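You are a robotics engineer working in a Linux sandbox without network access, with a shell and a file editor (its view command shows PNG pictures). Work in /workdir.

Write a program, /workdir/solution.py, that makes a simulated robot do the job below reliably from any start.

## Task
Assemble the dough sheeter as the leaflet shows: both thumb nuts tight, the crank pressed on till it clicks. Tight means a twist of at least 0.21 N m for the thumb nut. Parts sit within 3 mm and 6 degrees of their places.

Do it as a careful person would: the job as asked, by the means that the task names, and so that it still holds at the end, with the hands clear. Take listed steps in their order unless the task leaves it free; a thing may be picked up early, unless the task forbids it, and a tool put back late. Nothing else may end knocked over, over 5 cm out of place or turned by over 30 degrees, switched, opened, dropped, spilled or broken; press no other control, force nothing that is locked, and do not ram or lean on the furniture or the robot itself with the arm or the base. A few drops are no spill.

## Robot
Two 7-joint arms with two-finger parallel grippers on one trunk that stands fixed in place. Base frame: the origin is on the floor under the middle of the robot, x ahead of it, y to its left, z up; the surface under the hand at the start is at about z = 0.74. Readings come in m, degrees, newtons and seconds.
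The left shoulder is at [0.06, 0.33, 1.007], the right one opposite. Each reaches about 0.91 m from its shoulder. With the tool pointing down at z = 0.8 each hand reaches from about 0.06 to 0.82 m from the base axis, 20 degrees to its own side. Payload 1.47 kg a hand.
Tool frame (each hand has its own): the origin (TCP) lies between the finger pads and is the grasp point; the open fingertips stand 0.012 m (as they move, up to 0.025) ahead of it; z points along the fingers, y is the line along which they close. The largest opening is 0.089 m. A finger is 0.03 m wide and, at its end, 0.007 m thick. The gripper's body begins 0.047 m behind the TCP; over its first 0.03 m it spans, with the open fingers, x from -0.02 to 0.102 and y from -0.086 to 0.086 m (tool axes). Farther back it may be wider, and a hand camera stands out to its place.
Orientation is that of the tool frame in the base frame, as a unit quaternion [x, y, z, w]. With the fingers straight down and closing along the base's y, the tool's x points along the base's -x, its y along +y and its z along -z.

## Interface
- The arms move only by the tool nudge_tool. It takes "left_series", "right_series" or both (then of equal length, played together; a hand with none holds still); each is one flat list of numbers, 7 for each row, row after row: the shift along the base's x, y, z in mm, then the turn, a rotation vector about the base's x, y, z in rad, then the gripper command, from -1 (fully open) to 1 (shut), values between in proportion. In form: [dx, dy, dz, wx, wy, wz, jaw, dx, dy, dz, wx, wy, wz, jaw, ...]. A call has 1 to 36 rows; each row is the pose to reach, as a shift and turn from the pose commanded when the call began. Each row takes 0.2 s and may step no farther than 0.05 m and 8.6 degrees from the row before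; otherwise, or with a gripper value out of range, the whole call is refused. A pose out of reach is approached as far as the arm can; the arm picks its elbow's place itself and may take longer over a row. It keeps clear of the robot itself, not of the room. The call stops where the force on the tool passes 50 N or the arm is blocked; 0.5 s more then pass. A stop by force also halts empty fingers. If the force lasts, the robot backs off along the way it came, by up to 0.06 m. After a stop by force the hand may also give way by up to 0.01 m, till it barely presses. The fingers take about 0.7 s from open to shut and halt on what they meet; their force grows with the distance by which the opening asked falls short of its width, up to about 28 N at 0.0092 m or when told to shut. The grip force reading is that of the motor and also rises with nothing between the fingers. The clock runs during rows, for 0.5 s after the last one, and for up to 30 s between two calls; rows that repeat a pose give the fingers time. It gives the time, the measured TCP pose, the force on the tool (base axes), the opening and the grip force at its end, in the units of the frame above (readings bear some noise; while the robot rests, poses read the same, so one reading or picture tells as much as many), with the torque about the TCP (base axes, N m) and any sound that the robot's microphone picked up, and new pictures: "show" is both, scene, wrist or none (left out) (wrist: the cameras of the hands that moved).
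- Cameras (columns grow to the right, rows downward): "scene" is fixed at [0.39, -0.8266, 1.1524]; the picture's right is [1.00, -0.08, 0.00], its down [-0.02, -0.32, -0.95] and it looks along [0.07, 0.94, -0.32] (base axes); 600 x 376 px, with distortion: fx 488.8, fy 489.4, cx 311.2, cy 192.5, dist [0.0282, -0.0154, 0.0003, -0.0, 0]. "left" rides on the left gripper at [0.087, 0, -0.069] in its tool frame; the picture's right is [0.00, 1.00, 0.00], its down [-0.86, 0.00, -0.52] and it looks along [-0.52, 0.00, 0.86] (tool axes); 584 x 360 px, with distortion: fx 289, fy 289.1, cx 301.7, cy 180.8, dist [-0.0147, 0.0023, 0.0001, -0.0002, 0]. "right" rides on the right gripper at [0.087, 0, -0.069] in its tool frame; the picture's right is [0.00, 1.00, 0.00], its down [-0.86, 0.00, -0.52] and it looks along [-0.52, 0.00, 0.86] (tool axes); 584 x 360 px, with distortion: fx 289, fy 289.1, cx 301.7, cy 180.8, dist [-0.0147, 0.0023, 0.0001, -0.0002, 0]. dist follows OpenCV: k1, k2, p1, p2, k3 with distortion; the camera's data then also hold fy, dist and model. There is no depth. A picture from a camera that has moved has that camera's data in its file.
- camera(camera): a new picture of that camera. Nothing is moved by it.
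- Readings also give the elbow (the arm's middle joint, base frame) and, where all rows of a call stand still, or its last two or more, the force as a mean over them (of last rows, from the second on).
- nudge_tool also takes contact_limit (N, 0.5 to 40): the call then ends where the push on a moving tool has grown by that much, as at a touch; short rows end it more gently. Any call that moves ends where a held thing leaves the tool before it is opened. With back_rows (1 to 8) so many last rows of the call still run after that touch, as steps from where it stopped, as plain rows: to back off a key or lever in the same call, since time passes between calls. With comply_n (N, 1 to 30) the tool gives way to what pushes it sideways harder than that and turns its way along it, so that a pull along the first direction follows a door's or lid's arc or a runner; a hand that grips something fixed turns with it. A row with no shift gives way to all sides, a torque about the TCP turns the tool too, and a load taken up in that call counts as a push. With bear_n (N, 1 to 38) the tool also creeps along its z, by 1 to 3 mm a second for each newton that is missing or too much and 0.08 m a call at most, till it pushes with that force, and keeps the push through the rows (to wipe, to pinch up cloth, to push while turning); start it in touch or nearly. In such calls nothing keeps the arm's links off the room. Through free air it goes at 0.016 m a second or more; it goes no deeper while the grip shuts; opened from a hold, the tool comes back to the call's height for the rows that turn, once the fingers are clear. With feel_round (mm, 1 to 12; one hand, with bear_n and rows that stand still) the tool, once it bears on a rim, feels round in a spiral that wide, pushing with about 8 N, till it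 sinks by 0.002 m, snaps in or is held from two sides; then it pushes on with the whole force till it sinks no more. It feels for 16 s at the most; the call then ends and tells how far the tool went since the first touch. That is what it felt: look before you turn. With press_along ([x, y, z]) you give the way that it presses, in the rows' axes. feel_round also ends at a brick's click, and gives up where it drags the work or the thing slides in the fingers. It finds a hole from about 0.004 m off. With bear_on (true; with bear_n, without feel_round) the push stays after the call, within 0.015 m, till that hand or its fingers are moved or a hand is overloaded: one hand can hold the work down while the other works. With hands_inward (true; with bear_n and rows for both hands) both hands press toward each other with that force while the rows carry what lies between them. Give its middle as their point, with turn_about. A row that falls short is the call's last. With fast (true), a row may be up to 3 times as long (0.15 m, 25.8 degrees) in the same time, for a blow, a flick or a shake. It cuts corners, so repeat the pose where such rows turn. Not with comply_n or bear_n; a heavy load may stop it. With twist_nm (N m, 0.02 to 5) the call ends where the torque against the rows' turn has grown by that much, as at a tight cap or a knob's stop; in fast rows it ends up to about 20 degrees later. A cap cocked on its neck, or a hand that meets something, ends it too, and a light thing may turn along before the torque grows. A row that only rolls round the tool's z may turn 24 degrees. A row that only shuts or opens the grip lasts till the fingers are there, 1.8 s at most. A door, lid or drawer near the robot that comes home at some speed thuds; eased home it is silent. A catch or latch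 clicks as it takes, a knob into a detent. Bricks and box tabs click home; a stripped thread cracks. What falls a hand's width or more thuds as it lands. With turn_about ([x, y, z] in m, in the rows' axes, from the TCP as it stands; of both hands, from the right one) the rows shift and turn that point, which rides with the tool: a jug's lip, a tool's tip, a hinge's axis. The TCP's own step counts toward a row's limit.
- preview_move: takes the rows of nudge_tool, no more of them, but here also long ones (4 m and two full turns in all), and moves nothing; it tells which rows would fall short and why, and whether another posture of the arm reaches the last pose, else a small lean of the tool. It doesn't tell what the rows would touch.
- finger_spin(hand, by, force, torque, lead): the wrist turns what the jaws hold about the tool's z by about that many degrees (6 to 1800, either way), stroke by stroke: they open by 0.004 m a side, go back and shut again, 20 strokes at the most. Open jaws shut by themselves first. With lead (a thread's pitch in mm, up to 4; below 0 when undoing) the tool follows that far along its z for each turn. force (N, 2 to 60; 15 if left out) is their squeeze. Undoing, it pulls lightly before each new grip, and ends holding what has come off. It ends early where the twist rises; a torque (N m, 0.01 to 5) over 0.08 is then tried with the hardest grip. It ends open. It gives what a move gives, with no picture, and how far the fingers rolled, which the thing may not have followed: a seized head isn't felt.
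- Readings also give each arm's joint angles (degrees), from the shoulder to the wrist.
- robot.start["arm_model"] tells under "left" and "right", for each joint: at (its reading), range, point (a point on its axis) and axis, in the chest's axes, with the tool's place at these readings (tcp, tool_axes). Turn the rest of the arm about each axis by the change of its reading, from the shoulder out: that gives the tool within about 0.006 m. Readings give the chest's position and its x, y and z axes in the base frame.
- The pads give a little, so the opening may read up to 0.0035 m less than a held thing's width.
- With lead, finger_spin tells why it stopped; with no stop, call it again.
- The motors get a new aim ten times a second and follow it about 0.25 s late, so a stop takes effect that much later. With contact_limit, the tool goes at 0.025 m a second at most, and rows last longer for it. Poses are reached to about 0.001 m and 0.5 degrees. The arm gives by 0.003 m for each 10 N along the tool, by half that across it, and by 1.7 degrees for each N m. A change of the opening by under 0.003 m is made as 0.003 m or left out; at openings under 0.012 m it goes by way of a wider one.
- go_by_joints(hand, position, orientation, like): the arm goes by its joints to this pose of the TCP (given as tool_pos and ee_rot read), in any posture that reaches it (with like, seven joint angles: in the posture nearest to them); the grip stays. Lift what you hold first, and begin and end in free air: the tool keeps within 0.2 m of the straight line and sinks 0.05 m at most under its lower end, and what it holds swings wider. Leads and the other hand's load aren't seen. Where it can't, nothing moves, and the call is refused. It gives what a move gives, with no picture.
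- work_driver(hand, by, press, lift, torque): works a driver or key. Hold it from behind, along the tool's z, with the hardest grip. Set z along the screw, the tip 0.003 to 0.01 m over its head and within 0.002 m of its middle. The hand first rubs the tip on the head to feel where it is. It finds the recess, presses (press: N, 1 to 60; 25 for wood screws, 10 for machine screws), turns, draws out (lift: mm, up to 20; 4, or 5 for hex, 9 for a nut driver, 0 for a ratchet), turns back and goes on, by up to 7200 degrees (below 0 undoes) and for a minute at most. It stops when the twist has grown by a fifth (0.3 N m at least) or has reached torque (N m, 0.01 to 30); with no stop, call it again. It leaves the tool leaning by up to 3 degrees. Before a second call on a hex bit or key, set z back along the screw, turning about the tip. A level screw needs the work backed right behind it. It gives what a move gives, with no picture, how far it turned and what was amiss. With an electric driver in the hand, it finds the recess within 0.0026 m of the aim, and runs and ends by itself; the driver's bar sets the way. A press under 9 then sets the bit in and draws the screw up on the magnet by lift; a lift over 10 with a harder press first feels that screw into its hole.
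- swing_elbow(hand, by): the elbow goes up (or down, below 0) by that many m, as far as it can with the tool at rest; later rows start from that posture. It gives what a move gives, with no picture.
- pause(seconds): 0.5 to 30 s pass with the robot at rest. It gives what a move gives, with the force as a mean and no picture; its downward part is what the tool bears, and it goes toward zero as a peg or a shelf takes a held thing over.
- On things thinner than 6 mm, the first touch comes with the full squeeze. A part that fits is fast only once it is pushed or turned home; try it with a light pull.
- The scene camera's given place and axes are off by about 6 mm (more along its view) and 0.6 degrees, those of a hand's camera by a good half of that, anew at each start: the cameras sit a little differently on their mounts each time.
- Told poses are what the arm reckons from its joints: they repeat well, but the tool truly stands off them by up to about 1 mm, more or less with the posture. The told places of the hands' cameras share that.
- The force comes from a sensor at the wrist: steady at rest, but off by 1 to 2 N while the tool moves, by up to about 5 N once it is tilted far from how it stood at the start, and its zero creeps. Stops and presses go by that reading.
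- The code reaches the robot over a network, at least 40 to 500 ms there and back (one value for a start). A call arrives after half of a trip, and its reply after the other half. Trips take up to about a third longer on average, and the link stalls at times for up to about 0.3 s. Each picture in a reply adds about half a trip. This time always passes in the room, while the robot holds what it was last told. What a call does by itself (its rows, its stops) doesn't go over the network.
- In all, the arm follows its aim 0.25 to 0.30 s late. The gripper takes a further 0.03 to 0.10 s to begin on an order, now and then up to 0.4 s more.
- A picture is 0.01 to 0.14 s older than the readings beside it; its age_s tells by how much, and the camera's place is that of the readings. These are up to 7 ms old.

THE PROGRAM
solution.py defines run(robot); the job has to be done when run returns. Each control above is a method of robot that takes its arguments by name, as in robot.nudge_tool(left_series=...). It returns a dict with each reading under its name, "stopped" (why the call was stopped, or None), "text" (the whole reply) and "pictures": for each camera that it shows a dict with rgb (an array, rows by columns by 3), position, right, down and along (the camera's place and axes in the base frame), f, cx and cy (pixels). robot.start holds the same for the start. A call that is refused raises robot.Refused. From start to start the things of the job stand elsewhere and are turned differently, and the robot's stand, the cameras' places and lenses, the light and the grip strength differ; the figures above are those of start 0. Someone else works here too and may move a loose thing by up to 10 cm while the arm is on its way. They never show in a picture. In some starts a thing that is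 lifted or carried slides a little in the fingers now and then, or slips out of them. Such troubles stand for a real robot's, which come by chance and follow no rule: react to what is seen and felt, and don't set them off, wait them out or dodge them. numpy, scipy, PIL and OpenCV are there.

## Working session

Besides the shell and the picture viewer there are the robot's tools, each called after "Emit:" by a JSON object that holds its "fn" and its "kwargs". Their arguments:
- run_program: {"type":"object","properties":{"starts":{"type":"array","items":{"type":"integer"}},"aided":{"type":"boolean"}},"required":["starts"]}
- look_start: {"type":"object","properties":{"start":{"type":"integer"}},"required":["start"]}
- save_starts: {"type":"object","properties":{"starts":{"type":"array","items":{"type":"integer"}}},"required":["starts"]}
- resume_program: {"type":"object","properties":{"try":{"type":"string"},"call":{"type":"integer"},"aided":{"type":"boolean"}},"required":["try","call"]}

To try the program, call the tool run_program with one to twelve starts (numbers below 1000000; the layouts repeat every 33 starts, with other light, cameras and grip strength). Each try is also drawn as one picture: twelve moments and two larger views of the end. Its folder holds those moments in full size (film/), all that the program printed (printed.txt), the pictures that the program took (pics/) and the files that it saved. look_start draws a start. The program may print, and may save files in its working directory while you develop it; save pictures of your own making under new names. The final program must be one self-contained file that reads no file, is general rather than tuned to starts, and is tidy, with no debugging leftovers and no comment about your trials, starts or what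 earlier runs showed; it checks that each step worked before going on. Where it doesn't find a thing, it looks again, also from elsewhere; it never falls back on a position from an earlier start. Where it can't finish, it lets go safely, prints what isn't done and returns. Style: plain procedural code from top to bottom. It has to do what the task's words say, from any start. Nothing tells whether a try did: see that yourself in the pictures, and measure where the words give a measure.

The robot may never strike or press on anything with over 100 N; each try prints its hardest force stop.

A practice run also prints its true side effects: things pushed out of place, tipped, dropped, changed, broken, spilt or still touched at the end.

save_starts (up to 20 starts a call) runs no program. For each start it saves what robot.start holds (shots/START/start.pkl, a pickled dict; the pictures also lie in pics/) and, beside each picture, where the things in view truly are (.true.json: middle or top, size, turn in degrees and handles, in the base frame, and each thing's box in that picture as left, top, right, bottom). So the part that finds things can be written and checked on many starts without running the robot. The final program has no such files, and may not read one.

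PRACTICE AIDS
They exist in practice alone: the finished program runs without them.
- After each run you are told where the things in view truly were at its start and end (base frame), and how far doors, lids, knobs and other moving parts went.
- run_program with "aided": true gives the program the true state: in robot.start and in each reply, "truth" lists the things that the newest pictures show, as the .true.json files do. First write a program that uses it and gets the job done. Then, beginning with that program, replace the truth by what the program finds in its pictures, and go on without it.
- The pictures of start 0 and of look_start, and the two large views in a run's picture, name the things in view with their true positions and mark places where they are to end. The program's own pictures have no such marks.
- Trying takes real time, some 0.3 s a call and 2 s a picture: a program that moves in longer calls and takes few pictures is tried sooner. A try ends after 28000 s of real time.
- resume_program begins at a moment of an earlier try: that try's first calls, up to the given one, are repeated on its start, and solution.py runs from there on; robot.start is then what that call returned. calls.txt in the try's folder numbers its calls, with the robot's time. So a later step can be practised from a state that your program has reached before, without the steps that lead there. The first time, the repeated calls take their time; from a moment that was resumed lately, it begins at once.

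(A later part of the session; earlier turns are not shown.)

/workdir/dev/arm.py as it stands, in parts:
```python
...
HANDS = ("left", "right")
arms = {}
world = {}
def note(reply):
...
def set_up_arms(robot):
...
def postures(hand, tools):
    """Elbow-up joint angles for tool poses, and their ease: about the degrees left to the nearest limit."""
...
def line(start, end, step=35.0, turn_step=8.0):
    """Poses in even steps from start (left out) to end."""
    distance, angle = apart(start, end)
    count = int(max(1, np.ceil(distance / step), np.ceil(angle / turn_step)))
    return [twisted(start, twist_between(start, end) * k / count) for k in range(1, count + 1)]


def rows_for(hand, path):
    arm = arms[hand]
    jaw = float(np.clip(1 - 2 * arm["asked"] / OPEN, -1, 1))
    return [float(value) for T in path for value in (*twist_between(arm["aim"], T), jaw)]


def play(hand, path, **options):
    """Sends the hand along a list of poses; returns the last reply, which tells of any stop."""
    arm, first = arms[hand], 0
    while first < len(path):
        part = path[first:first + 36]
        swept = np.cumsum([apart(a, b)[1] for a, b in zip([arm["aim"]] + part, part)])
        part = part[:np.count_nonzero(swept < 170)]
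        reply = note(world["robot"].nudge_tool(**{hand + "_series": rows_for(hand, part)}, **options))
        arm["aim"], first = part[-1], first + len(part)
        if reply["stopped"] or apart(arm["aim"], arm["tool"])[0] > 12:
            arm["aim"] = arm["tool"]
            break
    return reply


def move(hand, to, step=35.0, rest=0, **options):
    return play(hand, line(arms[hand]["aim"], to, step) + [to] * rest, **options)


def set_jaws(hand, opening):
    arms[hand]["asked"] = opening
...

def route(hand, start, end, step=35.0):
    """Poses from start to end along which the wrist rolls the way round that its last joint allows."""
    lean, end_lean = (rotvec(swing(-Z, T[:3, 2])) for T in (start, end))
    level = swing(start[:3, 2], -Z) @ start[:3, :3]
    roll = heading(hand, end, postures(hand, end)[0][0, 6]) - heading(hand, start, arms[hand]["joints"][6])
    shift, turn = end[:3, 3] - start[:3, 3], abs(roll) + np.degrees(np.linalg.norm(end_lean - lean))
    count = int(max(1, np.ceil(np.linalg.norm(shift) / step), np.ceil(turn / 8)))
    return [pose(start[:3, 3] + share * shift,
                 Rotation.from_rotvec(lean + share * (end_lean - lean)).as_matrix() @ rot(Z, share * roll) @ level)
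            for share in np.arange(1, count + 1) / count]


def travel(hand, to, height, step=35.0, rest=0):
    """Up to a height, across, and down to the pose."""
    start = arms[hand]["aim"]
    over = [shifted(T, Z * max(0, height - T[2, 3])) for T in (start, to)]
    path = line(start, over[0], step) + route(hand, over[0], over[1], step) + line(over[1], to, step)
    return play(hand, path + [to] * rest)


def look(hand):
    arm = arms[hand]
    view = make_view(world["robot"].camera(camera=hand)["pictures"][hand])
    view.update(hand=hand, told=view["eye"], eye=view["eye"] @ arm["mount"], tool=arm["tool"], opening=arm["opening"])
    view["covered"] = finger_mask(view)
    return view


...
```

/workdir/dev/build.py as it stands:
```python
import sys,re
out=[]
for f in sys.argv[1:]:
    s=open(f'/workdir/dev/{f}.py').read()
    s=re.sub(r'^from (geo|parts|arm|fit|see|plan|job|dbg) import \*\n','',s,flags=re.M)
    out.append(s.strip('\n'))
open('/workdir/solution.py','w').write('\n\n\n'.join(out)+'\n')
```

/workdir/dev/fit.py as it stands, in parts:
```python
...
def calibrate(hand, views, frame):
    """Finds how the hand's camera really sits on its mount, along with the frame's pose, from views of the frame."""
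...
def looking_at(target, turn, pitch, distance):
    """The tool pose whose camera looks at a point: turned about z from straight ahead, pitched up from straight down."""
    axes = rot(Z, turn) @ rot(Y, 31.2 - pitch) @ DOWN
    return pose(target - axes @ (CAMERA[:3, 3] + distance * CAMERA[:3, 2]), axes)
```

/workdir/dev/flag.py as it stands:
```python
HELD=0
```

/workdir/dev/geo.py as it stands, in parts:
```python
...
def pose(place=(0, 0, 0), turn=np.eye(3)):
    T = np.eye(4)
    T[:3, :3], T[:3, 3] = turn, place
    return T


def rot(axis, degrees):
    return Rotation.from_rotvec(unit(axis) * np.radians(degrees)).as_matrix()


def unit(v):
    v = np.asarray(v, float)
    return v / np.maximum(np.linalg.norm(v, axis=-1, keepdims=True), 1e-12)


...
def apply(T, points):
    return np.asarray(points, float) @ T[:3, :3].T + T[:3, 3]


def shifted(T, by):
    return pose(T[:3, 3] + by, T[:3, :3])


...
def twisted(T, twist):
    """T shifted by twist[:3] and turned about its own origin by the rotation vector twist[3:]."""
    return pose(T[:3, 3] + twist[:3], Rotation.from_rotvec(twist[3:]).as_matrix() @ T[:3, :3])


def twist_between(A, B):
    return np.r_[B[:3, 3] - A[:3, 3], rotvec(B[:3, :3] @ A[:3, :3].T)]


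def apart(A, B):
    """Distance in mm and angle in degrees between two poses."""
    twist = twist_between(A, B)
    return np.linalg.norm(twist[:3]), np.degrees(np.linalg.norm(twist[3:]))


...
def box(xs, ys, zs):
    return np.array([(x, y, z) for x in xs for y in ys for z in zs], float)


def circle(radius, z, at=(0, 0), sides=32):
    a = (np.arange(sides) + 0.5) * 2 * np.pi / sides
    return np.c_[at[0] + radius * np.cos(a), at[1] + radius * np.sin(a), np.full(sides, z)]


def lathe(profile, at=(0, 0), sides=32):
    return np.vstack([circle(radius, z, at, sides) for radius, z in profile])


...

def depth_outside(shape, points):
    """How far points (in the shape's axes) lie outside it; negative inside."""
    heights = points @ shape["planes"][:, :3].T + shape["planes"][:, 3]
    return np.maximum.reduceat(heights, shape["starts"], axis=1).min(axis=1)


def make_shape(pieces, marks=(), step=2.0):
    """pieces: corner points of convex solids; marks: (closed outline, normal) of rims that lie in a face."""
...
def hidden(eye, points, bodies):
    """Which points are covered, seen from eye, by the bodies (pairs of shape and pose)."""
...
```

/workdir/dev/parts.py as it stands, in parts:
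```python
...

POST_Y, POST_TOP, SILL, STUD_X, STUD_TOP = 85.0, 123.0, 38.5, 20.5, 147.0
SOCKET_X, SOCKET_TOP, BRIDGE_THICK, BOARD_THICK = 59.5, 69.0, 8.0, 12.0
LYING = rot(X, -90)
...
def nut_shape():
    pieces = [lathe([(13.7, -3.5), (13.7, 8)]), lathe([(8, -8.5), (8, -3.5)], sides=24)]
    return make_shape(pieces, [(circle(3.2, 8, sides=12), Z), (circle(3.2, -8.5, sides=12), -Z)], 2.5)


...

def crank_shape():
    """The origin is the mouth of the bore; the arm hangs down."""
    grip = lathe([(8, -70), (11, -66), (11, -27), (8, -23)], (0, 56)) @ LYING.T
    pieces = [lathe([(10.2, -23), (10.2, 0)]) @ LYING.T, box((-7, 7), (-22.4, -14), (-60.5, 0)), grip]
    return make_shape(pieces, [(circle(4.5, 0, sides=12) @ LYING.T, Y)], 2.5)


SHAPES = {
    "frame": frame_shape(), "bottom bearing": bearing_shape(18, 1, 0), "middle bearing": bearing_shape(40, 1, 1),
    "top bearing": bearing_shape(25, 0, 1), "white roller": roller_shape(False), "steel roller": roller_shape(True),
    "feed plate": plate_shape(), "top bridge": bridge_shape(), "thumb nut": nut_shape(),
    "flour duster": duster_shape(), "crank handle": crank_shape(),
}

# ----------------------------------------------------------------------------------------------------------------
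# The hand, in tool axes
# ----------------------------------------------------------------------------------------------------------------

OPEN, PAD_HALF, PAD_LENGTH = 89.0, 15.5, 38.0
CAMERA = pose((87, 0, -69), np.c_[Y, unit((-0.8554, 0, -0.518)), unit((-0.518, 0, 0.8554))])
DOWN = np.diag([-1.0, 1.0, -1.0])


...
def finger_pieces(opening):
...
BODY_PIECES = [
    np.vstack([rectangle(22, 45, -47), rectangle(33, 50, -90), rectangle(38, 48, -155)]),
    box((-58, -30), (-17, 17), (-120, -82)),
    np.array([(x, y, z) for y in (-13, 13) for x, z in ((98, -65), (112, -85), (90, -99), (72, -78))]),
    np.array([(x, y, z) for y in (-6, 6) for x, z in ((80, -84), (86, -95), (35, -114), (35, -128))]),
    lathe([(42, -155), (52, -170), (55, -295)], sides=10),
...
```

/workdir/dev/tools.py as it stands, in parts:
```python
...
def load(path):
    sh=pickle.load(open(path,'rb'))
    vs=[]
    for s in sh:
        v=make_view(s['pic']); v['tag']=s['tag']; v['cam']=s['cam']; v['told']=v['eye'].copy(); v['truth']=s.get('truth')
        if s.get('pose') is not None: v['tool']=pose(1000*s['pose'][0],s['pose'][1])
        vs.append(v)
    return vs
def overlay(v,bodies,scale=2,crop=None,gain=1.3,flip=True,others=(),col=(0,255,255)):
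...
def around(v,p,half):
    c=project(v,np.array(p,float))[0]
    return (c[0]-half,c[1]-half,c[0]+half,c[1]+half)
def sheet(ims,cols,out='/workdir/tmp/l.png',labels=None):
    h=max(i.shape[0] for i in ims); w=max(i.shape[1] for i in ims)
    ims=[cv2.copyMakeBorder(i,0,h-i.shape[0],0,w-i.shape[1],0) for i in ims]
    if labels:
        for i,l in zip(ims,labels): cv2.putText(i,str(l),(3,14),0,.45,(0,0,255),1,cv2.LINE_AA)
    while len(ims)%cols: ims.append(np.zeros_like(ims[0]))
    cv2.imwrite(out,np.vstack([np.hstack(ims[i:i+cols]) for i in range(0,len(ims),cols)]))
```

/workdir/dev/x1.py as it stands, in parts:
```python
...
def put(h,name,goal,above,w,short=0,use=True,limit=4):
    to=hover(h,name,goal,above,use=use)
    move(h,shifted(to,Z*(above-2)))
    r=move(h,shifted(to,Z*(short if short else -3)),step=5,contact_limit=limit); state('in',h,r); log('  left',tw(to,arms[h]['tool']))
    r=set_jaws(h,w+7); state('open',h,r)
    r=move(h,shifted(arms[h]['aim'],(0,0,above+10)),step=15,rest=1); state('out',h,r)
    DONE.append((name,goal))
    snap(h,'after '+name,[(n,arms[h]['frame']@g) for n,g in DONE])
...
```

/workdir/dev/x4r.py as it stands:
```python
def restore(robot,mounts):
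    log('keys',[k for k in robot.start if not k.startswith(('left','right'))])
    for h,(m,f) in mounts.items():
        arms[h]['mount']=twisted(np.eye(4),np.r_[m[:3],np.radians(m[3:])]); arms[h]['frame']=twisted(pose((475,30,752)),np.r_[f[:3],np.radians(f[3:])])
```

View /workdir/tmp/l.png

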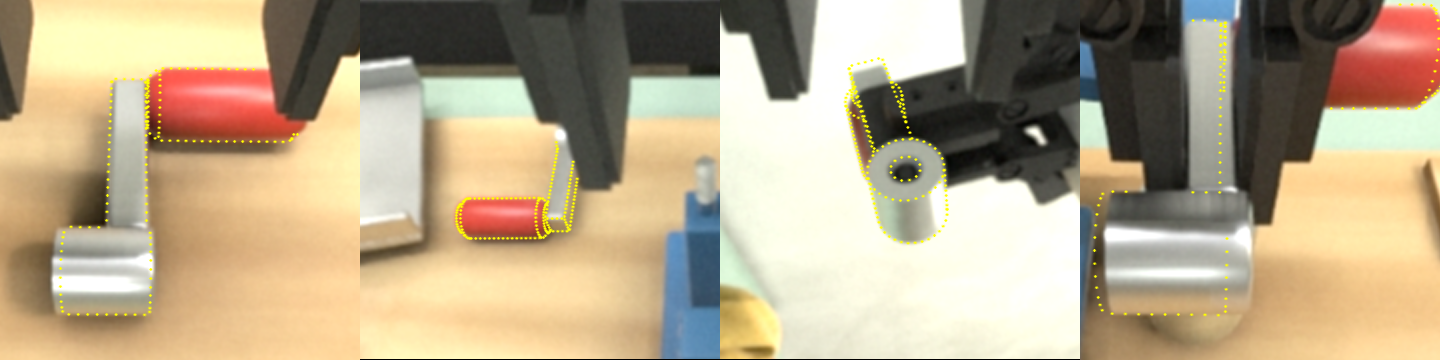

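```bash
cd /workdir/dev; python3 - <<'E'
import json,glob
for s in range(0,33,2):
    seen={}
    for f in glob.glob(f'../shots/{s}/pics/*.true.json'):
        d=json.load(open(f)); L=d if isinstance(d,list) else d.get('things',d)
        for t in L: seen[t['name']]=t
    fr=seen.get('sheeter frame'); l=seen.get('leaflet'); b=seen.get('sheeter board')
    if l and fr: print(s,[round(1000*(a-b)) for a,b in zip(l['centre'][:2],fr['centre'])],l['centre'][2],l['size'],l['yaw'],l['tilt'],l['foot_top_z'],b and b['size'])
E
python3 - <<'E'
import pickle
from parts import *
from tools import *
vs=pickle.load(open('../runs/008_start48/views.pkl','rb'))+pickle.load(open('../runs/011_start48/views.pkl','rb'))
F=pose((475,30,752))
pieces=[box((-180,130),(-420,420),(-12,0))]
for x in (19,89):
    for y in (280-85,280+85): pieces.append(box((x-9,x+9),(y-4,y+4),(0,28)))
for y in (-350,-250): pieces.append(box((93-22,93+22),(y-3,y+3),(0,8)))
for x in (0,-105): pieces.append(box((x-14,x+14),(-340-26,-340+26),(0,16)))
sh=make_shape(pieces,(),3)
ims=[]
for i,c,h in ((37,(19,195,10),50),(29,(19,195,10),50),(59,(93,-250,5),70),(58,(0,-330,5),70),(24,(50,365,10),90),(21,(89,195,10),70),(12,(19,365,10),70),(35,(-105,-340,10),70)):
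    v=vs[i]; v['image']=v['image'].astype(np.float32); v.pop('covered')
    ims.append(overlay(v,[(sh,F)],scale=180/h,crop=around(v,apply(F,c),h)))
sheet(ims,4)
E
```

```text
(no output)
```

View /workdir/tmp/l.png

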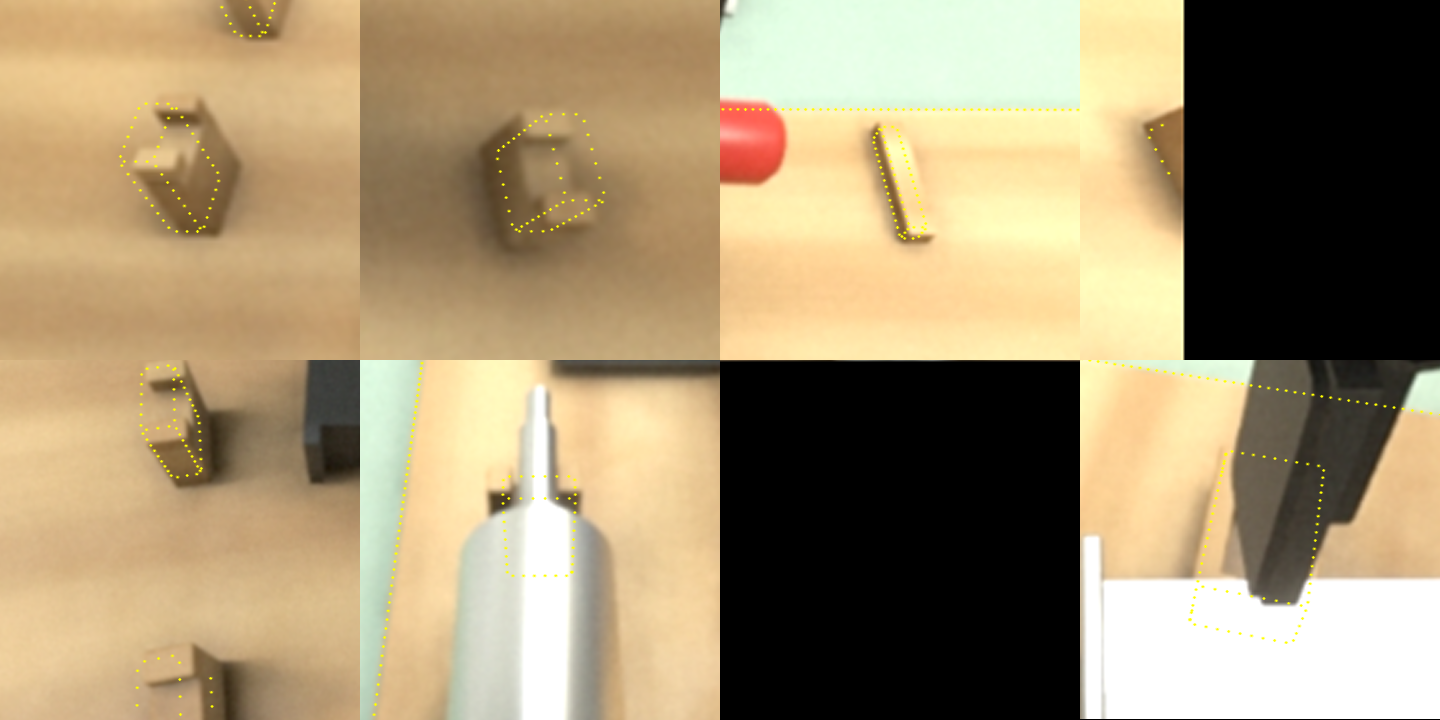

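```bash
cd /workdir/dev; mkdir -p old; cp geo.py parts.py arm.py fit.py old/; mv e1.py e2.py e3.py e4.py g1.py t1.py t2.py t3.py x2.py x3.py x4.py x5.py x4r.py flag.py m48.py b2.py b3.py old/
python3 - <<'E'
s=open('geo.py').read()
s=s.replace('''def depth_outside(shape, points):''','''def skin(pieces, step):
    """Points about a step apart on the faces and edges of convex pieces."""
    points = []
    for piece in pieces:
        for a, b, c in piece[ConvexHull(piece).simplices]:
            a, b, c = min(((a, b, c), (b, c, a), (c, a, b)), key=lambda t: np.linalg.norm(t[1] - t[2]))
            for share in np.linspace(0, 1, 2 + int(2 * max(np.linalg.norm(b - a), np.linalg.norm(c - a)) / step)):
                p, q = a + share * (b - a), a + share * (c - a)
                points.append(np.linspace(p, q, 2 + int(2 * np.linalg.norm(q - p) / step)))
    points = np.vstack([*pieces, *points])
    corners = sum(len(piece) for piece in pieces if len(piece) <= 16)
    first = np.unique(np.round(points / step), axis=0, return_index=True)[1]
    return np.vstack([points[first], *[piece for piece in pieces if len(piece) <= 16]])[:len(first) + corners]


def depth_outside(shape, points):''')
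s=s.replace('''    corners = sum(len(piece) for piece in pieces if len(piece) <= 16)
''','').replace("[:len(first) + corners]","")
s=s.replace('''def shifted(T, by):''','''def apply_each(poses, points):
    """The points under each of many poses: poses by points by 3."""
    return points @ poses[:, :3, :3].transpose(0, 2, 1) + poses[:, None, :3, 3]


def shifted(T, by):''')
open('geo.py','w').write(s)
s=open('parts.py').read()
s=s.replace("85.0, 123.0, 38.5, 20.5, 147.0","85.0, 123.0, 40.0, 20.5, 147.0")
a=s.index("def crank_shape"); b=s.index("SHAPES = {")
s=s[:a]+'''def crank_shape():
    """The origin is the mouth of the bore; the arm hangs down."""
    grip = lathe([(8, -70), (11, -66.5), (11, -26), (8, -22.5)], (0, 55)) @ LYING.T
    pieces = [lathe([(11, -23.7), (11, 0)]) @ LYING.T, box((-6.3, 6.3), (-22.5, -12.3), (-60, 0)), grip]
    return make_shape(pieces, [(circle(4.2, 0, sides=12) @ LYING.T, Y)], 2.5)


def board_shape():
    """The board that the frame is fixed to, with the wooden rests for rollers, bridge and plates."""
    pieces = [box((-180, 130), (-420, 420), (-BOARD_THICK, 0))]
    pieces += [box((x - 11, x + 11), (y - 5, y + 5), (0, 29)) for x in (19, 89) for y in (198, 362)]
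    pieces += [box((71, 115), (y - 4, y + 4), (0, 8)) for y in (-350, -250)]
    pieces += [box((x - 15, x + 15), (-367, -313), (0, 16)) for x in (0, -105)]
    return make_shape(pieces, (), 6.0)


def leaflet_shape():
    """The origin is the middle of the lower edge."""
    return make_shape([box((0, 3), (-210, 210), (0, 297)) @ rot(Y, 27).T], (), 8.0)


'''+s[b:]
s=s.replace('''"crank handle": crank_shape(),
''','''"crank handle": crank_shape(),
    "board": board_shape(), "leaflet": leaflet_shape(),
''').replace("pieces = [lathe([(13.7, -3.5), (13.7, 8)]), lathe([(8, -8.5), (8, -3.5)], sides=24)]","pieces = [lathe([(13.6, -3.2), (13.6, 8)]), lathe([(7.9, -8.5), (7.9, -3.2)], sides=24)]")
open('parts.py','w').write(s)
s=open('arm.py').read()
s=s.replace('''        if reply["stopped"] or apart(arm["aim"], arm["tool"])[0] > 12:
''','''        if reply["stopped"] or "the commanded pose" in reply["text"]:
''')
a=s.index("def travel("); b=s.index("def look(")
s=s[:a]+s[b:]
open('arm.py','w').write(s)
E
grep -h "fall short\|fell short\|commanded pose" -r ../runs/*/printed.txt ../runs/*/log.txt | sed 's/.*\(fall short\|fell short\)/\1/' | cut -c1-260 | sort | uniq -c | sort -rn | grep -v "force on the tool changed" | head; cat ../runs/006_start0/printed.txt | cut -c1-400 | head -30; python3 -c "
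import pickle
for s in range(0,33,4):
    d=pickle.load(open(f'../shots/{s}/start.pkl','rb')); print(s,d['left_tool_pos'],d['right_tool_pos'],d['left_ee_rot'],d['right_ee_rot'],d['chest position'])"
```

```text
      1 lift left pos [495.2 290.8 835.9] off [0. 0. 0.] F [0.1 0.  0.3] Tq [ 0.    0.02 -0.01] w 0.0 stopped in row 6 (left hand): the held thing left the tool; the commanded pose is now the measured one ['stopped in row 6 (left hand): the held thing left the tool; t
      1 hover left pos [452.9 136.8 984.6] off [0. 0. 0.] F [ 0.5  0.2 -0.2] Tq [-0.04  0.07  0.  ] w 0.0 stopped in row 14 (left hand): the held thing left the tool; the commanded pose is now the measured one ['heard: thud', 'stopped in row 14 (left hand): the held t
      1 fall short': 'row 4 (row 4: the arm is stretched; short by 0.551 m and 0.0 degrees; no clear posture reaches the last pose from here)', 'truth': [{'name': 'bottom bearing', 'centre': [0.298, 0.392, 0.761], 'size': [0.023, 0.034, 0.018], 'yaw': -162.0, 'tilt': 
move right [ 0.45 -0.1   1.  ] err [0.  0.  0.2] 0.16 None [-0.2, -0.1, -0.2] [22.3, -4.5, 8.0, 116.4, 0.7, 67.9, -150.1] 0.089 1.4
x        t 2.2 cmd [0.3 0.  0. ] step-err [-0.3  0.2 -0.3] cum-err [-0.3  0.2 -0.3] rot [0. 0. 0.] None
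x        t 3.0 cmd [0.3 0.  0. ] step-err [0.7 0.  0. ] cum-err [ 0.4  0.2 -0.3] rot [0. 0. 0.] None
x        t 3.8 cmd [0.3 0.  0. ] step-err [-0.4  0.1  0. ] cum-err [ 0.   0.3 -0.3] rot [0. 0. 0.] None
x        t 4.6 cmd [0.3 0.  0. ] step-err [-0.2  0.   0. ] cum-err [-0.2  0.3 -0.3] rot [0. 0. 0.] None
x        t 5.4 cmd [0.3 0.  0. ] step-err [-0.4  0.   0. ] cum-err [-0.6  0.3 -0.3] rot [0. 0. 0.] None
x        t 6.2 cmd [0.3 0.  0. ] step-err [ 0.8 -0.1 -0.2] cum-err [ 0.2  0.2 -0.5] rot [0. 0. 0.] None
x        t 7.0 cmd [-0.5  0.   0. ] step-err [0.4 0.  0.1] cum-err [ 0.6  0.2 -0.4] rot [0. 0. 0.] None
x        t 7.8 cmd [-0.5  0.   0. ] step-err [-0.5 -0.1  0. ] cum-err [ 0.1  0.1 -0.4] rot [0. 0. 0.] None
x        t 8.6 cmd [-0.5  0.   0. ] step-err [ 0.6  0.  -0.1] cum-err [ 0.7  0.1 -0.5] rot [0. 0. 0.] None
x        t 9.4 cmd [-0.5  0.   0. ] step-err [-0.7  0.1  0.1] cum-err [-0.   0.2 -0.4] rot [0. 0. 0.] None
x        t 10.2 cmd [1 0 0] step-err [0.2 0.  0. ] cum-err [ 0.2  0.2 -0.4] rot [0. 0. 0.] None
x        t 11.1 cmd [1 0 0] step-err [ 0.1 -0.2  0.1] cum-err [ 0.3  0.  -0.3] rot [0. 0. 0.] None
x        t 11.8 cmd [-1  0  0] step-err [-0.3  0.3 -0.1] cum-err [-0.   0.3 -0.4] rot [0. 0. 0.] None
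x        t 12.6 cmd [-1  0  0] step-err [-0.  -0.1  0.2] cum-err [-0.   0.2 -0.2] rot [0. 0. 0.] None
x        t 13.4 cmd [2 0 0] step-err [ 0.3 -0.2 -0.3] cum-err [ 0.3  0.  -0.5] rot [0. 0. 0.] None
x        t 14.2 cmd [2 0 0] step-err [ 0.2 -0.1  0.2] cum-err [ 0.5 -0.1 -0.3] rot [0. 0. 0.] None
x        t 15.1 cmd [-2  0  0] step-err [-0.4  0.  -0.1] cum-err [ 0.1 -0.1 -0.4] rot [0. 0. 0.] None
x        t 15.8 cmd [-2  0  0] step-err [0.1 0.3 0. ] cum-err [ 0.2  0.2 -0.4] rot [0.   0.   0.11] None
y        t 16.8 cmd [0.  0.3 0. ] step-err [ 0.1 -0.4 -0.1] cum-err [ 0.3 -0.2 -0.5] rot [0. 0. 0.] None
y        t 17.8 cmd [0.  0.3 0. ] step-err [ 0.  -0.3  0. ] cum-err [ 0.3 -0.5 -0.5] rot [0. 0. 0.] None
y        t 18.8 cmd [0.  0.3 0. ] step-err [ 0.2  0.8 -0.1] cum-err [ 0.5  0.3 -0.6] rot [0. 0. 0.] None
y        t 19.8 cmd [0.  0.3 0. ] step-err [ 0.  -0.4  0. ] cum-err [ 0.5 -0.1 -0.6] rot [0. 0. 0.] None
y        t 20.9 cmd [ 0.  -0.5  0. ] step-err [0.  0.5 0. ] cum-err [ 0.5  0.4 -0.6] rot [0. 0. 0.] None
y        t 21.9 cmd [ 0.  -0.5  0. ] step-err [-0.1 -0.4  0.1] cum-err [ 0.4  0.  -0.5] rot [0. 0. 0.] None
y        t 22.9 cmd [ 0.  -0.5  0. ] step-err [0.  0.6 0. ] cum-err [ 0.4  0.6 -0.5] rot [0. 0. 0.] None
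y        t 23.9 cmd [0 1 0] step-err [ 0. -1.  0.] cum-err [ 0.4 -0.4 -0.5] rot [0. 0. 0.] None
y        t 24.9 cmd [ 0 -1  0] step-err [0. 1. 0.] cum-err [ 0.4  0.6 -0.5] rot [0. 0. 0.] None
y        t 25.9 cmd [0 2 0] step-err [-0.1 -0.9  0.2] cum-err [ 0.3 -0.3 -0.3] rot [0. 0. 0.] None
y        t 26.9 cmd [ 0 -2  0] step-err [ 0.   0.1 -0.1] cum-err [ 0.3 -0.2 -0.4] rot [0. 0. 0.] None
0 [0.3558, 0.3689, 1.117] [0.4625, -0.0241, 1.0983] [0.001, 1.0, 0.0, 0.0] [0.0, 1.0, 0.0, 0.0] [-0.0, 0.0001, 1.0068]
4 [0.3649, 0.1424, 1.1031] [0.369, -0.1333, 1.0824] [-0.001, 1.0, 0.0, 0.0] [0.0, 1.0, 0.0, 0.001] [0.0, 0.0, 1.007]
8 [0.3608, 0.2903, 1.1135] [0.4424, -0.1358, 1.0254] [-0.001, 1.0, -0.001, -0.001] [0.0, 1.0, 0.0, 0.0] [0.0001, 0.0002, 1.0069]
12 [0.4328, 0.4523, 1.079] [0.462, -0.0137, 1.1024] [0.0, 1.0, 0.0, 0.0] [-0.001, 1.0, 0.0, 0.001] [-0.0, -0.0, 1.007]
16 [0.39, 0.2499, 1.118] [0.3828, -0.0837, 1.0775] [-0.001, 1.0, -0.001, 0.0] [0.001, 1.0, 0.001, 0.0] [-0.0, -0.0001, 1.007]
20 [0.4058, 0.2224, 1.0507] [0.3712, -0.1235, 1.1036] [0.0, 1.0, 0.0, 0.0] [-0.002, 1.0, 0.0, 0.001] [-0.0001, -0.0001, 1.0068]
24 [0.394, 0.537, 1.0966] [0.5118, 0.0149, 1.0502] [-0.001, 1.0, -0.001, 0.0] [0.0, 1.0, 0.0, 0.0] [-0.0001, 0.0, 1.0071]
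28 [0.4153, 0.2038, 1.0938] [0.4219, -0.1903, 1.0213] [0.0, 1.0, 0.0, 0.0] [-0.001, 1.0, 0.0, 0.0] [-0.0, -0.0, 1.007]
32 [0.2359, 0.5656, 1.0259] [0.3866, -0.0636, 1.0989] [0.0, 1.0, 0.0, 0.0] [0.0, 1.0, 0.002, 0.001] [0.0001, 0.0002, 1.0069]
```

```bash
cd /workdir/dev; python3 - <<'E'
s=open('arm.py').read()
a=s.index("def play("); b=s.index("def move(")
s=s[:a]+'''def play(hand, path, **options):
    """Sends the hand along a list of poses; returns the last reply, which tells of any stop."""
    arm, first = arms[hand], 0
    while first < len(path):
        part, start = path[first:first + 36], arm["aim"]
        swept = np.cumsum([apart(a, b)[1] for a, b in zip([start] + part, part)])
        part = part[:np.count_nonzero(swept < 170)]
        reply = note(world["robot"].nudge_tool(**{hand + "_series": rows_for(hand, part)}, **options))
        arm["aim"], first = part[-1], first + len(part)
        if "on the row's line" in reply["text"]:
            way = unit(part[-1][:3, 3] - start[:3, 3])
            arm["aim"] = shifted(part[-1], way * (way @ (arm["tool"][:3, 3] - part[-1][:3, 3])))
        elif reply["stopped"]:
            arm["aim"] = arm["tool"]
        if reply["stopped"]:
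            break
    return reply


'''+s[b:]
s=s.replace('''def route(hand, start, end, step=35.0):''','''def route(hand, start, end, step=30.0):''')
s=s.replace("for share in np.arange(1, count + 1) / count]","for share in np.linspace(0, 1, count + 1)]")
open('arm.py','w').write(s)
s=open('parts.py').read()
s=s.replace('''    "board": board_shape(),''','''    "column": make_shape([lathe([(62, 0), (62, 330)], sides=12)], (), 50.0),
    "board": board_shape(),''')
s+='''

@functools.cache
def finger_points(opening):
    pieces = finger_pieces(opening)
    return np.vstack([skin(pieces[0::4], 3.5), skin([p for k, p in enumerate(pieces) if k % 4], 6.0)])


BODY_POINTS = np.vstack([skin(BODY_PIECES[:-1], 9.0), skin(BODY_PIECES[-1:], 18.0)])
'''
open('parts.py','w').write(s)
s=open('geo.py').read()
s="import functools\n\n"+s
open('geo.py','w').write(s)
E
cat > room.py <<'E'
from fit import *

# ----------------------------------------------------------------------------------------------------------------
# The room: what stands where, how high it is, and the way over it
# ----------------------------------------------------------------------------------------------------------------

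TABLE, MAP_CORNER, MAP_SIZE = 740.0, np.array([-100, -850]), np.array([1400, 1700])
things = []


def board_level():
    return world["frame"][2, 3] if "frame" in world else TABLE + BOARD_THICK


def pose_of(thing):
    return world["frame"] @ thing["seat"] if thing["state"] == "mounted" else thing["pose"]


def bodies(*left_out):
    """Shapes and poses of all that is known to stand in the room."""
    known = [(SHAPES["column"], pose((*arm["points"][0, :2], TABLE))) for arm in arms.values()]
    known += [(SHAPES[name], world[key]) for name, key in (("board", "frame"), ("frame", "frame"),
                                                          ("leaflet", "leaflet")) if key in world]
    return known + [(SHAPES[thing["name"]], pose_of(thing)) for thing in things
                    if thing["state"] != "held" and not any(thing is other for other in left_out)]


def relief(known):
    """Maps of the heights in the room, one cell for each mm, with all things made wider by so many mm."""
    heights = np.full(MAP_SIZE, board_level() - BOARD_THICK, np.float32)
    for shape, T in known:
        for piece, planes in zip(shape["pieces"], np.split(shape["planes"], shape["starts"][1:])):
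            corners = apply(T, piece)[:, :2] - MAP_CORNER
            low, high = (np.clip(v, 0, MAP_SIZE).astype(int) for v in (corners.min(axis=0), corners.max(axis=0) + 2))
            x, y = (np.arange(low[k], high[k]) + MAP_CORNER[k] - T[k, 3] for k in (0, 1))
            normals = planes[:, :3] @ T[:3, :3].T
            upward = np.where(abs(normals[:, 2]) < 1e-5, 1e-5, normals[:, 2])
            z = T[2, 3] - (planes[:, 3] + x[:, None, None] * normals[:, 0] + y[:, None] * normals[:, 1]) / upward
            top, bottom = z[..., upward > 0].min(axis=2), z[..., upward < 0].max(axis=2)
            cells = heights[low[0]:high[0], low[1]:high[1]]
            cells[:] = np.where(bottom <= top, np.maximum(cells, top), cells)
    maps = {0: heights}
    for width, before in ((1, 0), (3, 1), (6, 3)):
        maps[width] = cv2.dilate(maps[before], cv2.getStructuringElement(cv2.MORPH_ELLIPSE,
                                                                        (2 * (width - before) + 1,) * 2))
    maps[18] = cv2.dilate(maps[6], np.ones((23, 23)))
    return maps


def height_at(heights, points):
    i, j = (np.clip(points[..., k] - (MAP_CORNER[k] - 0.5), 0, MAP_SIZE[k] - 1).astype(np.int32) for k in (0, 1))
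    return heights.ravel()[i * MAP_SIZE[1] + j]


def headroom(heights, poses, points):
    """For each pose: the least height of the points, which ride with it, over the map."""
    poses, least = np.asarray(poses, np.float32).reshape(-1, 4, 4), [np.zeros(0)]
    for first in range(0, len(poses), 100):
        placed = apply_each(poses[first:first + 100], points.astype(np.float32))
        least.append((placed[..., 2] - height_at(heights, placed)).min(axis=1))
    return np.concatenate(least)


def elbow_room(maps, tools, opening):
    """How free the hand is at each pose: 0 where it would touch something, up to 3 where it has plenty of room."""
    tools, points = np.asarray(tools).reshape(-1, 4, 4), finger_points(round(opening))
    level, free = np.zeros(len(tools), int), np.arange(len(tools))
    for finger_gap, body_gap in ((1, 3), (3, 6), (6, 18)):
        free = free[headroom(maps[finger_gap], tools[free], points) > 1.2]
        free = free[headroom(maps[body_gap], tools[free], BODY_POINTS) > min(body_gap, 8)]
        level[free] += 1
    return level


def safe_heights():
    """The map for moves in free air, which leaves room for loose things wherever they may have been put."""
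    return np.maximum(relief(bodies())[18], board_level() + 55)


def hand_points(hand):
    arm = arms[hand]
    points = [finger_points(round(arm["opening"])), finger_points(round(max(arm["asked"], arm["opening"]))),
              BODY_POINTS]
    if arm["held"]:
        points.append(apply(arm["in hand"], SHAPES[arm["held"]["name"]]["edges"][:, 0]))
    return np.vstack(points)


def way_over(hand, to):
    """Poses that lead up, over all that is in the way, and down to a pose."""
    start = arms[hand]["aim"]
    across = np.array(route(hand, start, to))
    z = across[:, 2, 3] + np.maximum(0, 12 - headroom(safe_heights(), across, hand_points(hand)))
    z = np.max([z, np.r_[z[1:], z[-1]], np.r_[z[0], z[:-1]]], axis=0)
    z = np.minimum(np.maximum.accumulate(z), np.maximum.accumulate(z[::-1])[::-1])
    index = np.arange(len(z))
    across[:, 2, 3] = (z - 30 * abs(index[:, None] - index)).max(axis=1)
    rise = line(start, across[0]) * bool(across[0, 2, 3] > start[2, 3] + 1)
    fall = line(across[-1], to) * bool(across[-1, 2, 3] > to[2, 3] + 1)
    return rise, list(across), [across[-1]] * bool(fall) + fall


def falls_short(hand, path):
    path = [path[k] for k in np.unique(np.linspace(0, len(path) - 1, 30).astype(int))]
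    swept = np.cumsum([apart(a, b)[1] for a, b in zip([arms[hand]["aim"]] + path, path)])
    rows = rows_for(hand, path[:np.count_nonzero(swept < 170)])
    return "fall short" in world["robot"].preview_move(**{hand + "_series": rows})["text"]


def straighten(hand):
    """Brings the arm back to its elbow-up posture, with the hand upright and high above where it is."""
    arm = arms[hand]
    outward = arm["tool"][:2, 3] - arm["points"][0, :2]
    place = arm["points"][0, :2] + unit(outward) * np.clip(np.linalg.norm(outward), 300, 480)
    move(hand, shifted(arm["aim"], Z * max(0, 1080 - arm["aim"][2, 3])))
    to = pose((*place, 1100), rot(Z, np.degrees(np.arctan2(outward[1], outward[0])) + 180) @ DOWN)
    try:
        note(world["robot"].go_by_joints(hand=hand, position=list(to[:3, 3] / 1000),
                                         orientation=list(Rotation.from_matrix(to[:3, :3]).as_quat()),
                                         like=list(postures(hand, to)[0][0])))
    except world["robot"].Refused:
        pass
    arm["aim"] = arm["tool"]


def travel(hand, to, rest=1):
    """Takes the hand, and what it holds, through free air to a pose. Tells whether it got there."""
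    arm = arms[hand]
    for attempt in range(2):
        rise, across, fall = way_over(hand, to)
        joints, ease = postures(hand, [arm["aim"]] + across[::2])
        contorted = ease[0] > 0 and abs(joints[0] - arm["joints"])[[0, 1, 3, 5]].max() > 45
        if attempt == 0 and (contorted or falls_short(hand, rise + across + fall)):
            straighten(hand)
            continue
        reply = play(hand, rise + across + fall + [to] * rest)
        distance, angle = apart(arm["aim"], arm["tool"])
        arm["aim"] = twisted(arm["aim"], twist_between(arm["aim"], arm["tool"]) * (1 if distance > 3 else 0.25))
        if reply["stopped"]:
            return False
        if distance < 3 and angle < 1.5:
            return True
        if distance < 8 and angle < 4:
            return not move(hand, to, rest=1)["stopped"]
    return False


def park(hand):
    side = 1 if hand == "left" else -1
    to = pose((330, 500 * side, 1090), rot(Z, 180 + 30 * side) @ DOWN)
    return apart(to, arms[hand]["tool"])[0] < 20 or travel(hand, to, rest=0)


def take_turn(hand):
    """Gets the other hand out of this one's way."""
    park(HANDS[hand == "left"])


def look_at(hand, target, distance, pitch, earlier=(), left_out=()):
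    """A picture of a point, from where the hand gets to easily and at an angle to the earlier views; or None."""
    arm, known = arms[hand], bodies(*left_out)
    choices = np.array([(turn, pitch + tip, distance + extra) for turn in range(0, 360, 15)
                        for tip in (-30, -15, 0, 15) for extra in (0, 40, 90)])
    tools = np.array([looking_at(target, *choice) for choice in choices])
    joints, ease = postures(hand, tools)
    eyes = (tools @ CAMERA)[:, :3, 3]
    cost = (abs(joints[:, 6] - arm["joints"][6]) / 150 + abs(choices[:, 1] - pitch) / 20
            + (choices[:, 2] - distance) / 40 + np.maximum(0, 30 - ease) / 15)
    for view in earlier:
        angle = np.degrees(np.arccos(np.clip(unit(eyes - target) @ unit(view["eye"][:3, 3] - target), -1, 1)))
        cost += np.maximum(0, 48 - angle) / 6
    usable = np.flatnonzero(ease > 10)
    usable = usable[headroom(safe_heights(), tools[usable], np.vstack([finger_points(89), BODY_POINTS])) > 12]
    around = target + box((-12, 12), (-12, 12), (0, 15))
    cost[usable] += [8 * hidden(eyes[k], around, known).mean() for k in usable] if left_out else 0
    arm["asked"] = arm["asked"] if arm["held"] else OPEN
    for k in usable[np.argsort(cost[usable])][:3]:
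        if travel(hand, tools[k], rest=2):
            return look(hand)
    return None
E
cat > dbg.py <<'E'
import pickle, time
VIEWS=[]
def log(*a):
    with open('log.txt','a') as f: print(f'{time.time()-T0:5.0f}',*[np.round(x,2) if isinstance(x,(np.ndarray,float,np.floating)) else x for x in a],file=f)
T0=time.time()
def tw(A,B): t=twist_between(A,B); return np.r_[t[:3],np.degrees(t[3:])]
def keep(v,tag,bodies=()):
    w={k:v[k] for k in ('K','eye','told','tool','opening','hand') if k in v}
    w.update(tag=tag,bodies=list(bodies),png=cv2.imencode('.png',(np.clip(v['image'],0,255)*8).astype(np.uint16) if 0 else np.clip(v['image']+.5,0,255).astype(np.uint8))[1])
    VIEWS.append(w); return w
def dump(**extra):
    pickle.dump(dict(views=VIEWS,**extra),open('views.pkl','wb'))
E
cat > c1.py <<'E'
def run(robot):
    set_up_arms(robot)
    T={}
    def add(ts):
        for t in ts: T[(t['name'],tuple(t['centre']))]=t
    add(robot.start['truth'])
    cam=robot.camera
    class R:
        def __getattr__(s,k): return getattr(robot,k)
        def camera(s,**k):
            r=cam(**k); add(r['truth']); return r
    world['robot']=R()
    old=straighten
    def st(h): log('straighten',h,arms[h]['joints']); old(h)
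    globals()['straighten']=st
    try:
        for h,s in (('right',-1),('left',1)):
            eye=np.array((430,230*s,1230)); tgt=eye+500*(rot(Y,-15)@-Z)
            log(h,travel(h,looking_at(tgt,180,-15,500),rest=2),arms[h]['joints']); keep(look(h),'over')
        f=[t for t in T.values() if t['name']=='sheeter frame'][0]
        F=world['frame']=pose((1000*f['centre'][0],1000*f['centre'][1],752))
        world['leaflet']=shifted(F,(205,-50,-12))
        for h,s in (('right',-1),('left',1)):
            take_turn(h); vs=[]
            for p in (10,40,40):
                vs.append(look_at(h,F[:3,3]+(0,0,50),260,p,vs)); log(h,arms[h]['joints'],vs[-1]['eye'][:3,3]-F[:3,3])
            F2=calibrate(h,vs,F); log(h,'mount',tw(np.eye(4),arms[h]['mount']),'frame',tw(F,F2))
            for v in vs: keep(v,'cal',[('frame',F2)])
            for x,y,p in ((60,200,15),(60,400,15),(-110,380,15),(-110,170,15)):
                v=look_at(h,apply(F,(x,y*s,0)),330,p); keep(v,'survey'); log(h,arms[h]['joints'],v['eye'][:3,3]-F[:3,3])
            mine=[t for t in T.values() if (1000*t['centre'][1]-F[1,3])*s>0 and t['name'] not in('sheeter frame','leaflet','sheeter board')]
            odd=[t for t in mine if t['tilt']>8 and t['name'].split()[1] not in('roller','handle')]
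            rest=[t for t in mine if t not in odd]; np.random.default_rng(int(abs(F[0,3]+arms[h]['joints'][0]*10))).shuffle(rest)
            for t in odd+rest[:2]:
                c=1000*np.array(t['centre']); vs=[]
                for k in range(2):
                    v=look_at(h,c,190 if max(t['size'])<.1 else 250,30,vs)
                    if v is None: log('no view',t); continue
                    vs.append(v); keep(v,'close')['thing']=t
        log('done')
    finally: dump(truth=list(T.values()),frame=world.get('frame'),model=robot.start['arm_model'])
E
sed -i 's/geo|parts|arm|fit|see|plan|job|dbg/geo|parts|arm|fit|room|see|plan|job|dbg/' build.py; python3 build.py geo parts arm fit room dbg c1; python3 -c "
import time;t=time.time()
from room import *
print(time.time()-t,len(BODY_POINTS),len(finger_points(40)))
world['frame']=pose((475,30,752));world['leaflet']=pose((680,0,740));t=time.time();m=relief(bodies());print(time.time()-t)
t=time.time();print(elbow_room(m,[pose((400,300,800),DOWN)]*1000,40)[:2],time.time()-t)"
```

```text
1.1424992084503174 933 1246
0.07987594604492188
[3 3] 0.07791733741760254
```

Emit:
{"fn": "run_program", "kwargs": {"starts": [36,55], "aided": true}}

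```text
start 36: the program ran to its end; ended at 174 s after 110 calls; force stops 0; side effects: none; picture: runs/013_start36/film.png
truly, at the start (base frame, m): bottom bearing middle [0.384, 0.376, 0.757], turned -113.0 degrees; bottom bearing middle [0.509, 0.257, 0.761], turned 146.0 degrees; middle bearing middle [0.588, 0.424, 0.765], turned -14.0 degrees; middle bearing middle [0.489, 0.426, 0.751], turned 52.0 degrees; top bearing middle [0.537, 0.416, 0.759], turned 176.0 degrees; top bearing middle [0.449, 0.17, 0.765], turned 8.0 degrees; white roller middle [0.594, 0.26, 0.779], turned 0.0 degrees; steel roller middle [0.664, 0.249, 0.779], turned 0.0 degrees; feed plate middle [0.575, -0.36, 0.772], turned -90.0 degrees; feed plate middle [0.452, -0.432, 0.77], turned 25.0 degrees; top bridge middle [0.668, -0.32, 0.77], turned -90.0 degrees; flour duster middle [0.636, -0.168, 0.78], turned 95.0 degrees; thumb nut middle [0.385, 0.078, 0.753], turned 101.0 degrees; thumb nut middle [0.725, -0.135, 0.748], turned -169.0 degrees; crank handle middle [0.453, -0.205, 0.763], turned 0.0 degrees; sheeter frame middle [0.575, -0.02, 0.825], turned -90.0 degrees
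truly, at the end (base frame, m): bottom bearing middle [0.384, 0.376, 0.757], turned -113.0 degrees; bottom bearing middle [0.509, 0.257, 0.761], turned 146.0 degrees; middle bearing middle [0.588, 0.424, 0.765], turned -14.0 degrees; middle bearing middle [0.489, 0.426, 0.751], turned 52.0 degrees; top bearing middle [0.537, 0.416, 0.759], turned 176.0 degrees; top bearing middle [0.449, 0.17, 0.765], turned 8.0 degrees; white roller middle [0.594, 0.26, 0.779], turned 0.0 degrees; steel roller middle [0.664, 0.249, 0.779], turned 0.0 degrees; feed plate middle [0.575, -0.36, 0.772], turned -90.0 degrees; feed plate middle [0.452, -0.432, 0.77], turned 25.0 degrees; top bridge middle [0.668, -0.32, 0.77], turned -90.0 degrees; flour duster middle [0.636, -0.168, 0.78], turned 95.0 degrees; thumb nut middle [0.385, 0.078, 0.753], turned 101.0 degrees; thumb nut middle [0.725, -0.135, 0.748], turned -169.0 degrees; crank handle middle [0.453, -0.205, 0.763], turned 0.0 degrees; sheeter frame middle [0.575, -0.02, 0.825], turned -90.0 degrees

start 55: the program ran to its end; ended at 180 s after 101 calls; force stops 0; side effects: none; picture: runs/013_start55/film.png
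truly, at the start (base frame, m): bottom bearing middle [0.472, 0.108, 0.751], turned -9.0 degrees; bottom bearing middle [0.822, 0.332, 0.749], turned 176.0 degrees; middle bearing middle [0.559, 0.034, 0.772], turned 158.0 degrees; middle bearing middle [0.555, 0.444, 0.751], turned -120.0 degrees; top bearing middle [0.58, 0.133, 0.765], turned -44.0 degrees; top bearing middle [0.643, 0.355, 0.765], turned -86.0 degrees; white roller middle [0.694, 0.26, 0.779], turned 0.0 degrees; steel roller middle [0.764, 0.249, 0.779], turned 0.0 degrees; feed plate middle [0.675, -0.36, 0.772], turned -90.0 degrees; feed plate middle [0.57, -0.36, 0.772], turned -90.0 degrees; top bridge middle [0.768, -0.32, 0.77], turned -90.0 degrees; flour duster middle [0.501, -0.083, 0.78], turned -137.0 degrees; thumb nut middle [0.484, -0.021, 0.751], turned -117.0 degrees; thumb nut middle [0.569, 0.287, 0.76], turned 27.0 degrees; crank handle middle [0.553, -0.205, 0.763], turned 0.0 degrees; sheeter frame middle [0.675, -0.02, 0.825], turned -90.0 degrees
truly, at the end (base frame, m): bottom bearing middle [0.472, 0.108, 0.751], turned -9.0 degrees; bottom bearing middle [0.822, 0.332, 0.749], turned 176.0 degrees; middle bearing middle [0.559, 0.034, 0.772], turned 158.0 degrees; middle bearing middle [0.555, 0.444, 0.751], turned -120.0 degrees; top bearing middle [0.58, 0.133, 0.765], turned -44.0 degrees; top bearing middle [0.643, 0.355, 0.765], turned -86.0 degrees; white roller middle [0.694, 0.26, 0.779], turned 0.0 degrees; steel roller middle [0.764, 0.249, 0.779], turned 0.0 degrees; feed plate middle [0.675, -0.36, 0.772], turned -90.0 degrees; feed plate middle [0.57, -0.36, 0.772], turned -90.0 degrees; top bridge middle [0.768, -0.32, 0.77], turned -90.0 degrees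; flour duster middle [0.501, -0.083, 0.78], turned -137.0 degrees; thumb nut middle [0.484, -0.021, 0.751], turned -117.0 degrees; thumb nut middle [0.569, 0.287, 0.76], turned 27.0 degrees; crank handle middle [0.553, -0.205, 0.763], turned 0.0 degrees; sheeter frame middle [0.675, -0.02, 0.825], turned -90.0 degrees
```

```bash
cd /workdir/dev; cat ../runs/013_start*/log.txt | cut -c1-200
```

```text
    4 right True [  1.6 -55.3  16.  153.4   2.7  35.6  14.7]
    5 straighten left [  59.7  -32.9  -31.9  116.5  -16.7   92.3 -148.5]
    9 left True [  7.2 -54.2  11.5 153.   -5.6  36.4  21.2]
   14 right [ -2.7  13.   38.2 111.5 -23.4  40.   34. ] [ 43.9  11.7 306.7]
   18 right [  3.7  10.   23.4 111.2   1.   52.4 145.8] [ -82.7 -144.9  249.7]
   21 right [-2.  52.3 33.  53.8 -3.6 88.8 67.4] [ 151.7 -151.5  198.5]
   21 right mount [-0.96 -2.01  4.31 -0.09  0.1   0.24] frame [ 0.55 -0.11  0.55  0.02  0.05  0.09]
   23 right [ -8.4  19.4  26.2  94.6 -25.6  62.1  71.6] [ 122.46 -260.2   314.61]
   26 right [-17.6  19.   14.3  93.2 -22.1  64.5  79.7] [  84.75 -483.25  314.41]
   28 right [-22.2 -14.8  15.8 132.3 -13.3  56.5  75. ] [ -85.45 -462.85  313.71]
   31 right [ -7.5 -12.6  29.  129.  -10.5  56.   71.8] [ -47.35 -230.3   313.91]
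   40 straighten right [-37.4  -0.8  55.4 137.7   1.9  41.7 -28.5]
   51 left [ 25.2  13.9  10.1 108.   -6.8  37.4   9.3] [ 40.2 -21.9 305.5]
   54 left [ 31.6  16.   -4.7 101.8   9.2  56.7 127.6] [-41.8 161.5 249.2]
   60 left [  17.    20.5   29.2   98.1  -20.2   60.6 -111.3] [-160.7  -42.7  247.9]
   61 left mount [ 0.1   1.53  7.64  0.17  0.15 -0.04] frame [-0.04  1.15 -0.36  0.08  0.1  -0.18]
   64 left [  -4.3   28.7   20.5   78.4    5.9   78.9 -107. ] [ 20.23 129.96 310.92]
   66 left [ -18.3   22.4   11.5   86.8   12.1   73.8 -101.1] [ 61.47 318.86 310.62]
   69 left [ -20.5  -11.2   10.2  127.    19.2   68.3 -108.3] [-108.93  298.57  310.92]
   72 left [  -5.1   -4.1   23.6  119.3   18.5   68.8 -109. ] [-149.97   99.28  310.83]
  116 done
    4 right True [ -4.7 -57.1  21.  153.2  12.2  36.4   7.5]
    9 left True [ 25.3 -52.5  -2.6 151.9 -29.1  40.2  38.4]
   15 right [ -6.6  34.5  45.5  87.4 -38.1  50.8  34.4] [ 43.1  12.  305.2]
   18 right [  0.3  29.5  27.4  85.9  -9.2  60.5 147.7] [ -83.8 -143.2  249.2]
   24 right [ -0.8  50.2  61.8  70.2 -51.8  82.3 -93. ] [-144.2   84.1  248.4]
   24 right mount [-2.25 -0.07 -8.62 -0.18  0.06 -0.26] frame [ 0.05  1.25 -0.42  0.04 -0.02 -0.  ]
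   28 right [-22.7  51.9  57.3  60.5 -32.   73.  -37.4] [ 100.75 -122.18  326.  ]
   30 right [-39.2  47.3  51.9  65.8 -29.1  67.4 -24.4] [ 134.35 -353.5   325.71]
   33 right [-91.9   5.5  84.4 119.    1.   45.4 -24. ] [ -27.21 -353.81  326.01]
   33 straighten right [-91.9   5.5  84.4 119.    1.   45.4 -24. ]
   37 right [-15.9   3.8  31.3 115.8   3.1  45.7 -16.7] [ -35.68 -123.32  325.81]
   59 straighten left [ 17.9 -39.8 -33.6 124.  -20.6  90.7  20.7]
   65 left [  8.   34.8  31.9  81.2 -30.7  51.   33.3] [ 43.1 -10.7 305.8]
   69 left [ 14.9  31.   13.3  80.9  -1.8  61.3 146.6] [-84.  144.7 248.4]
   75 left [ 11.4  50.6  50.4  60.5 -45.8  82.5 -95. ] [-145.8  -83.   248.8]
   76 left mount [ 1.21  0.64  7.08 -0.17  0.43  0.04] frame [-0.63  0.59  0.93  0.04 -0.04 -0.05]
   79 left [-12.   48.5  42.6  57.5 -20.5  71.2 -39.2] [ 99.72 127.73 311.14]
   82 left [-29.8  40.7  37.7  69.1 -16.8  63.1 -26.2] [130.18 358.06 311.63]
   85 left [-50.2  -0.2  45.7 120.    7.5  45.  -23.9] [-31.06 358.08 311.12]
   85 straighten left [-50.2  -0.2  45.7 120.    7.5  45.  -23.9]
   89 left [-14.2   6.9  33.9 112.6   3.8  47.2 -28.1] [-52.87 110.71 311.43]
  118 done
```

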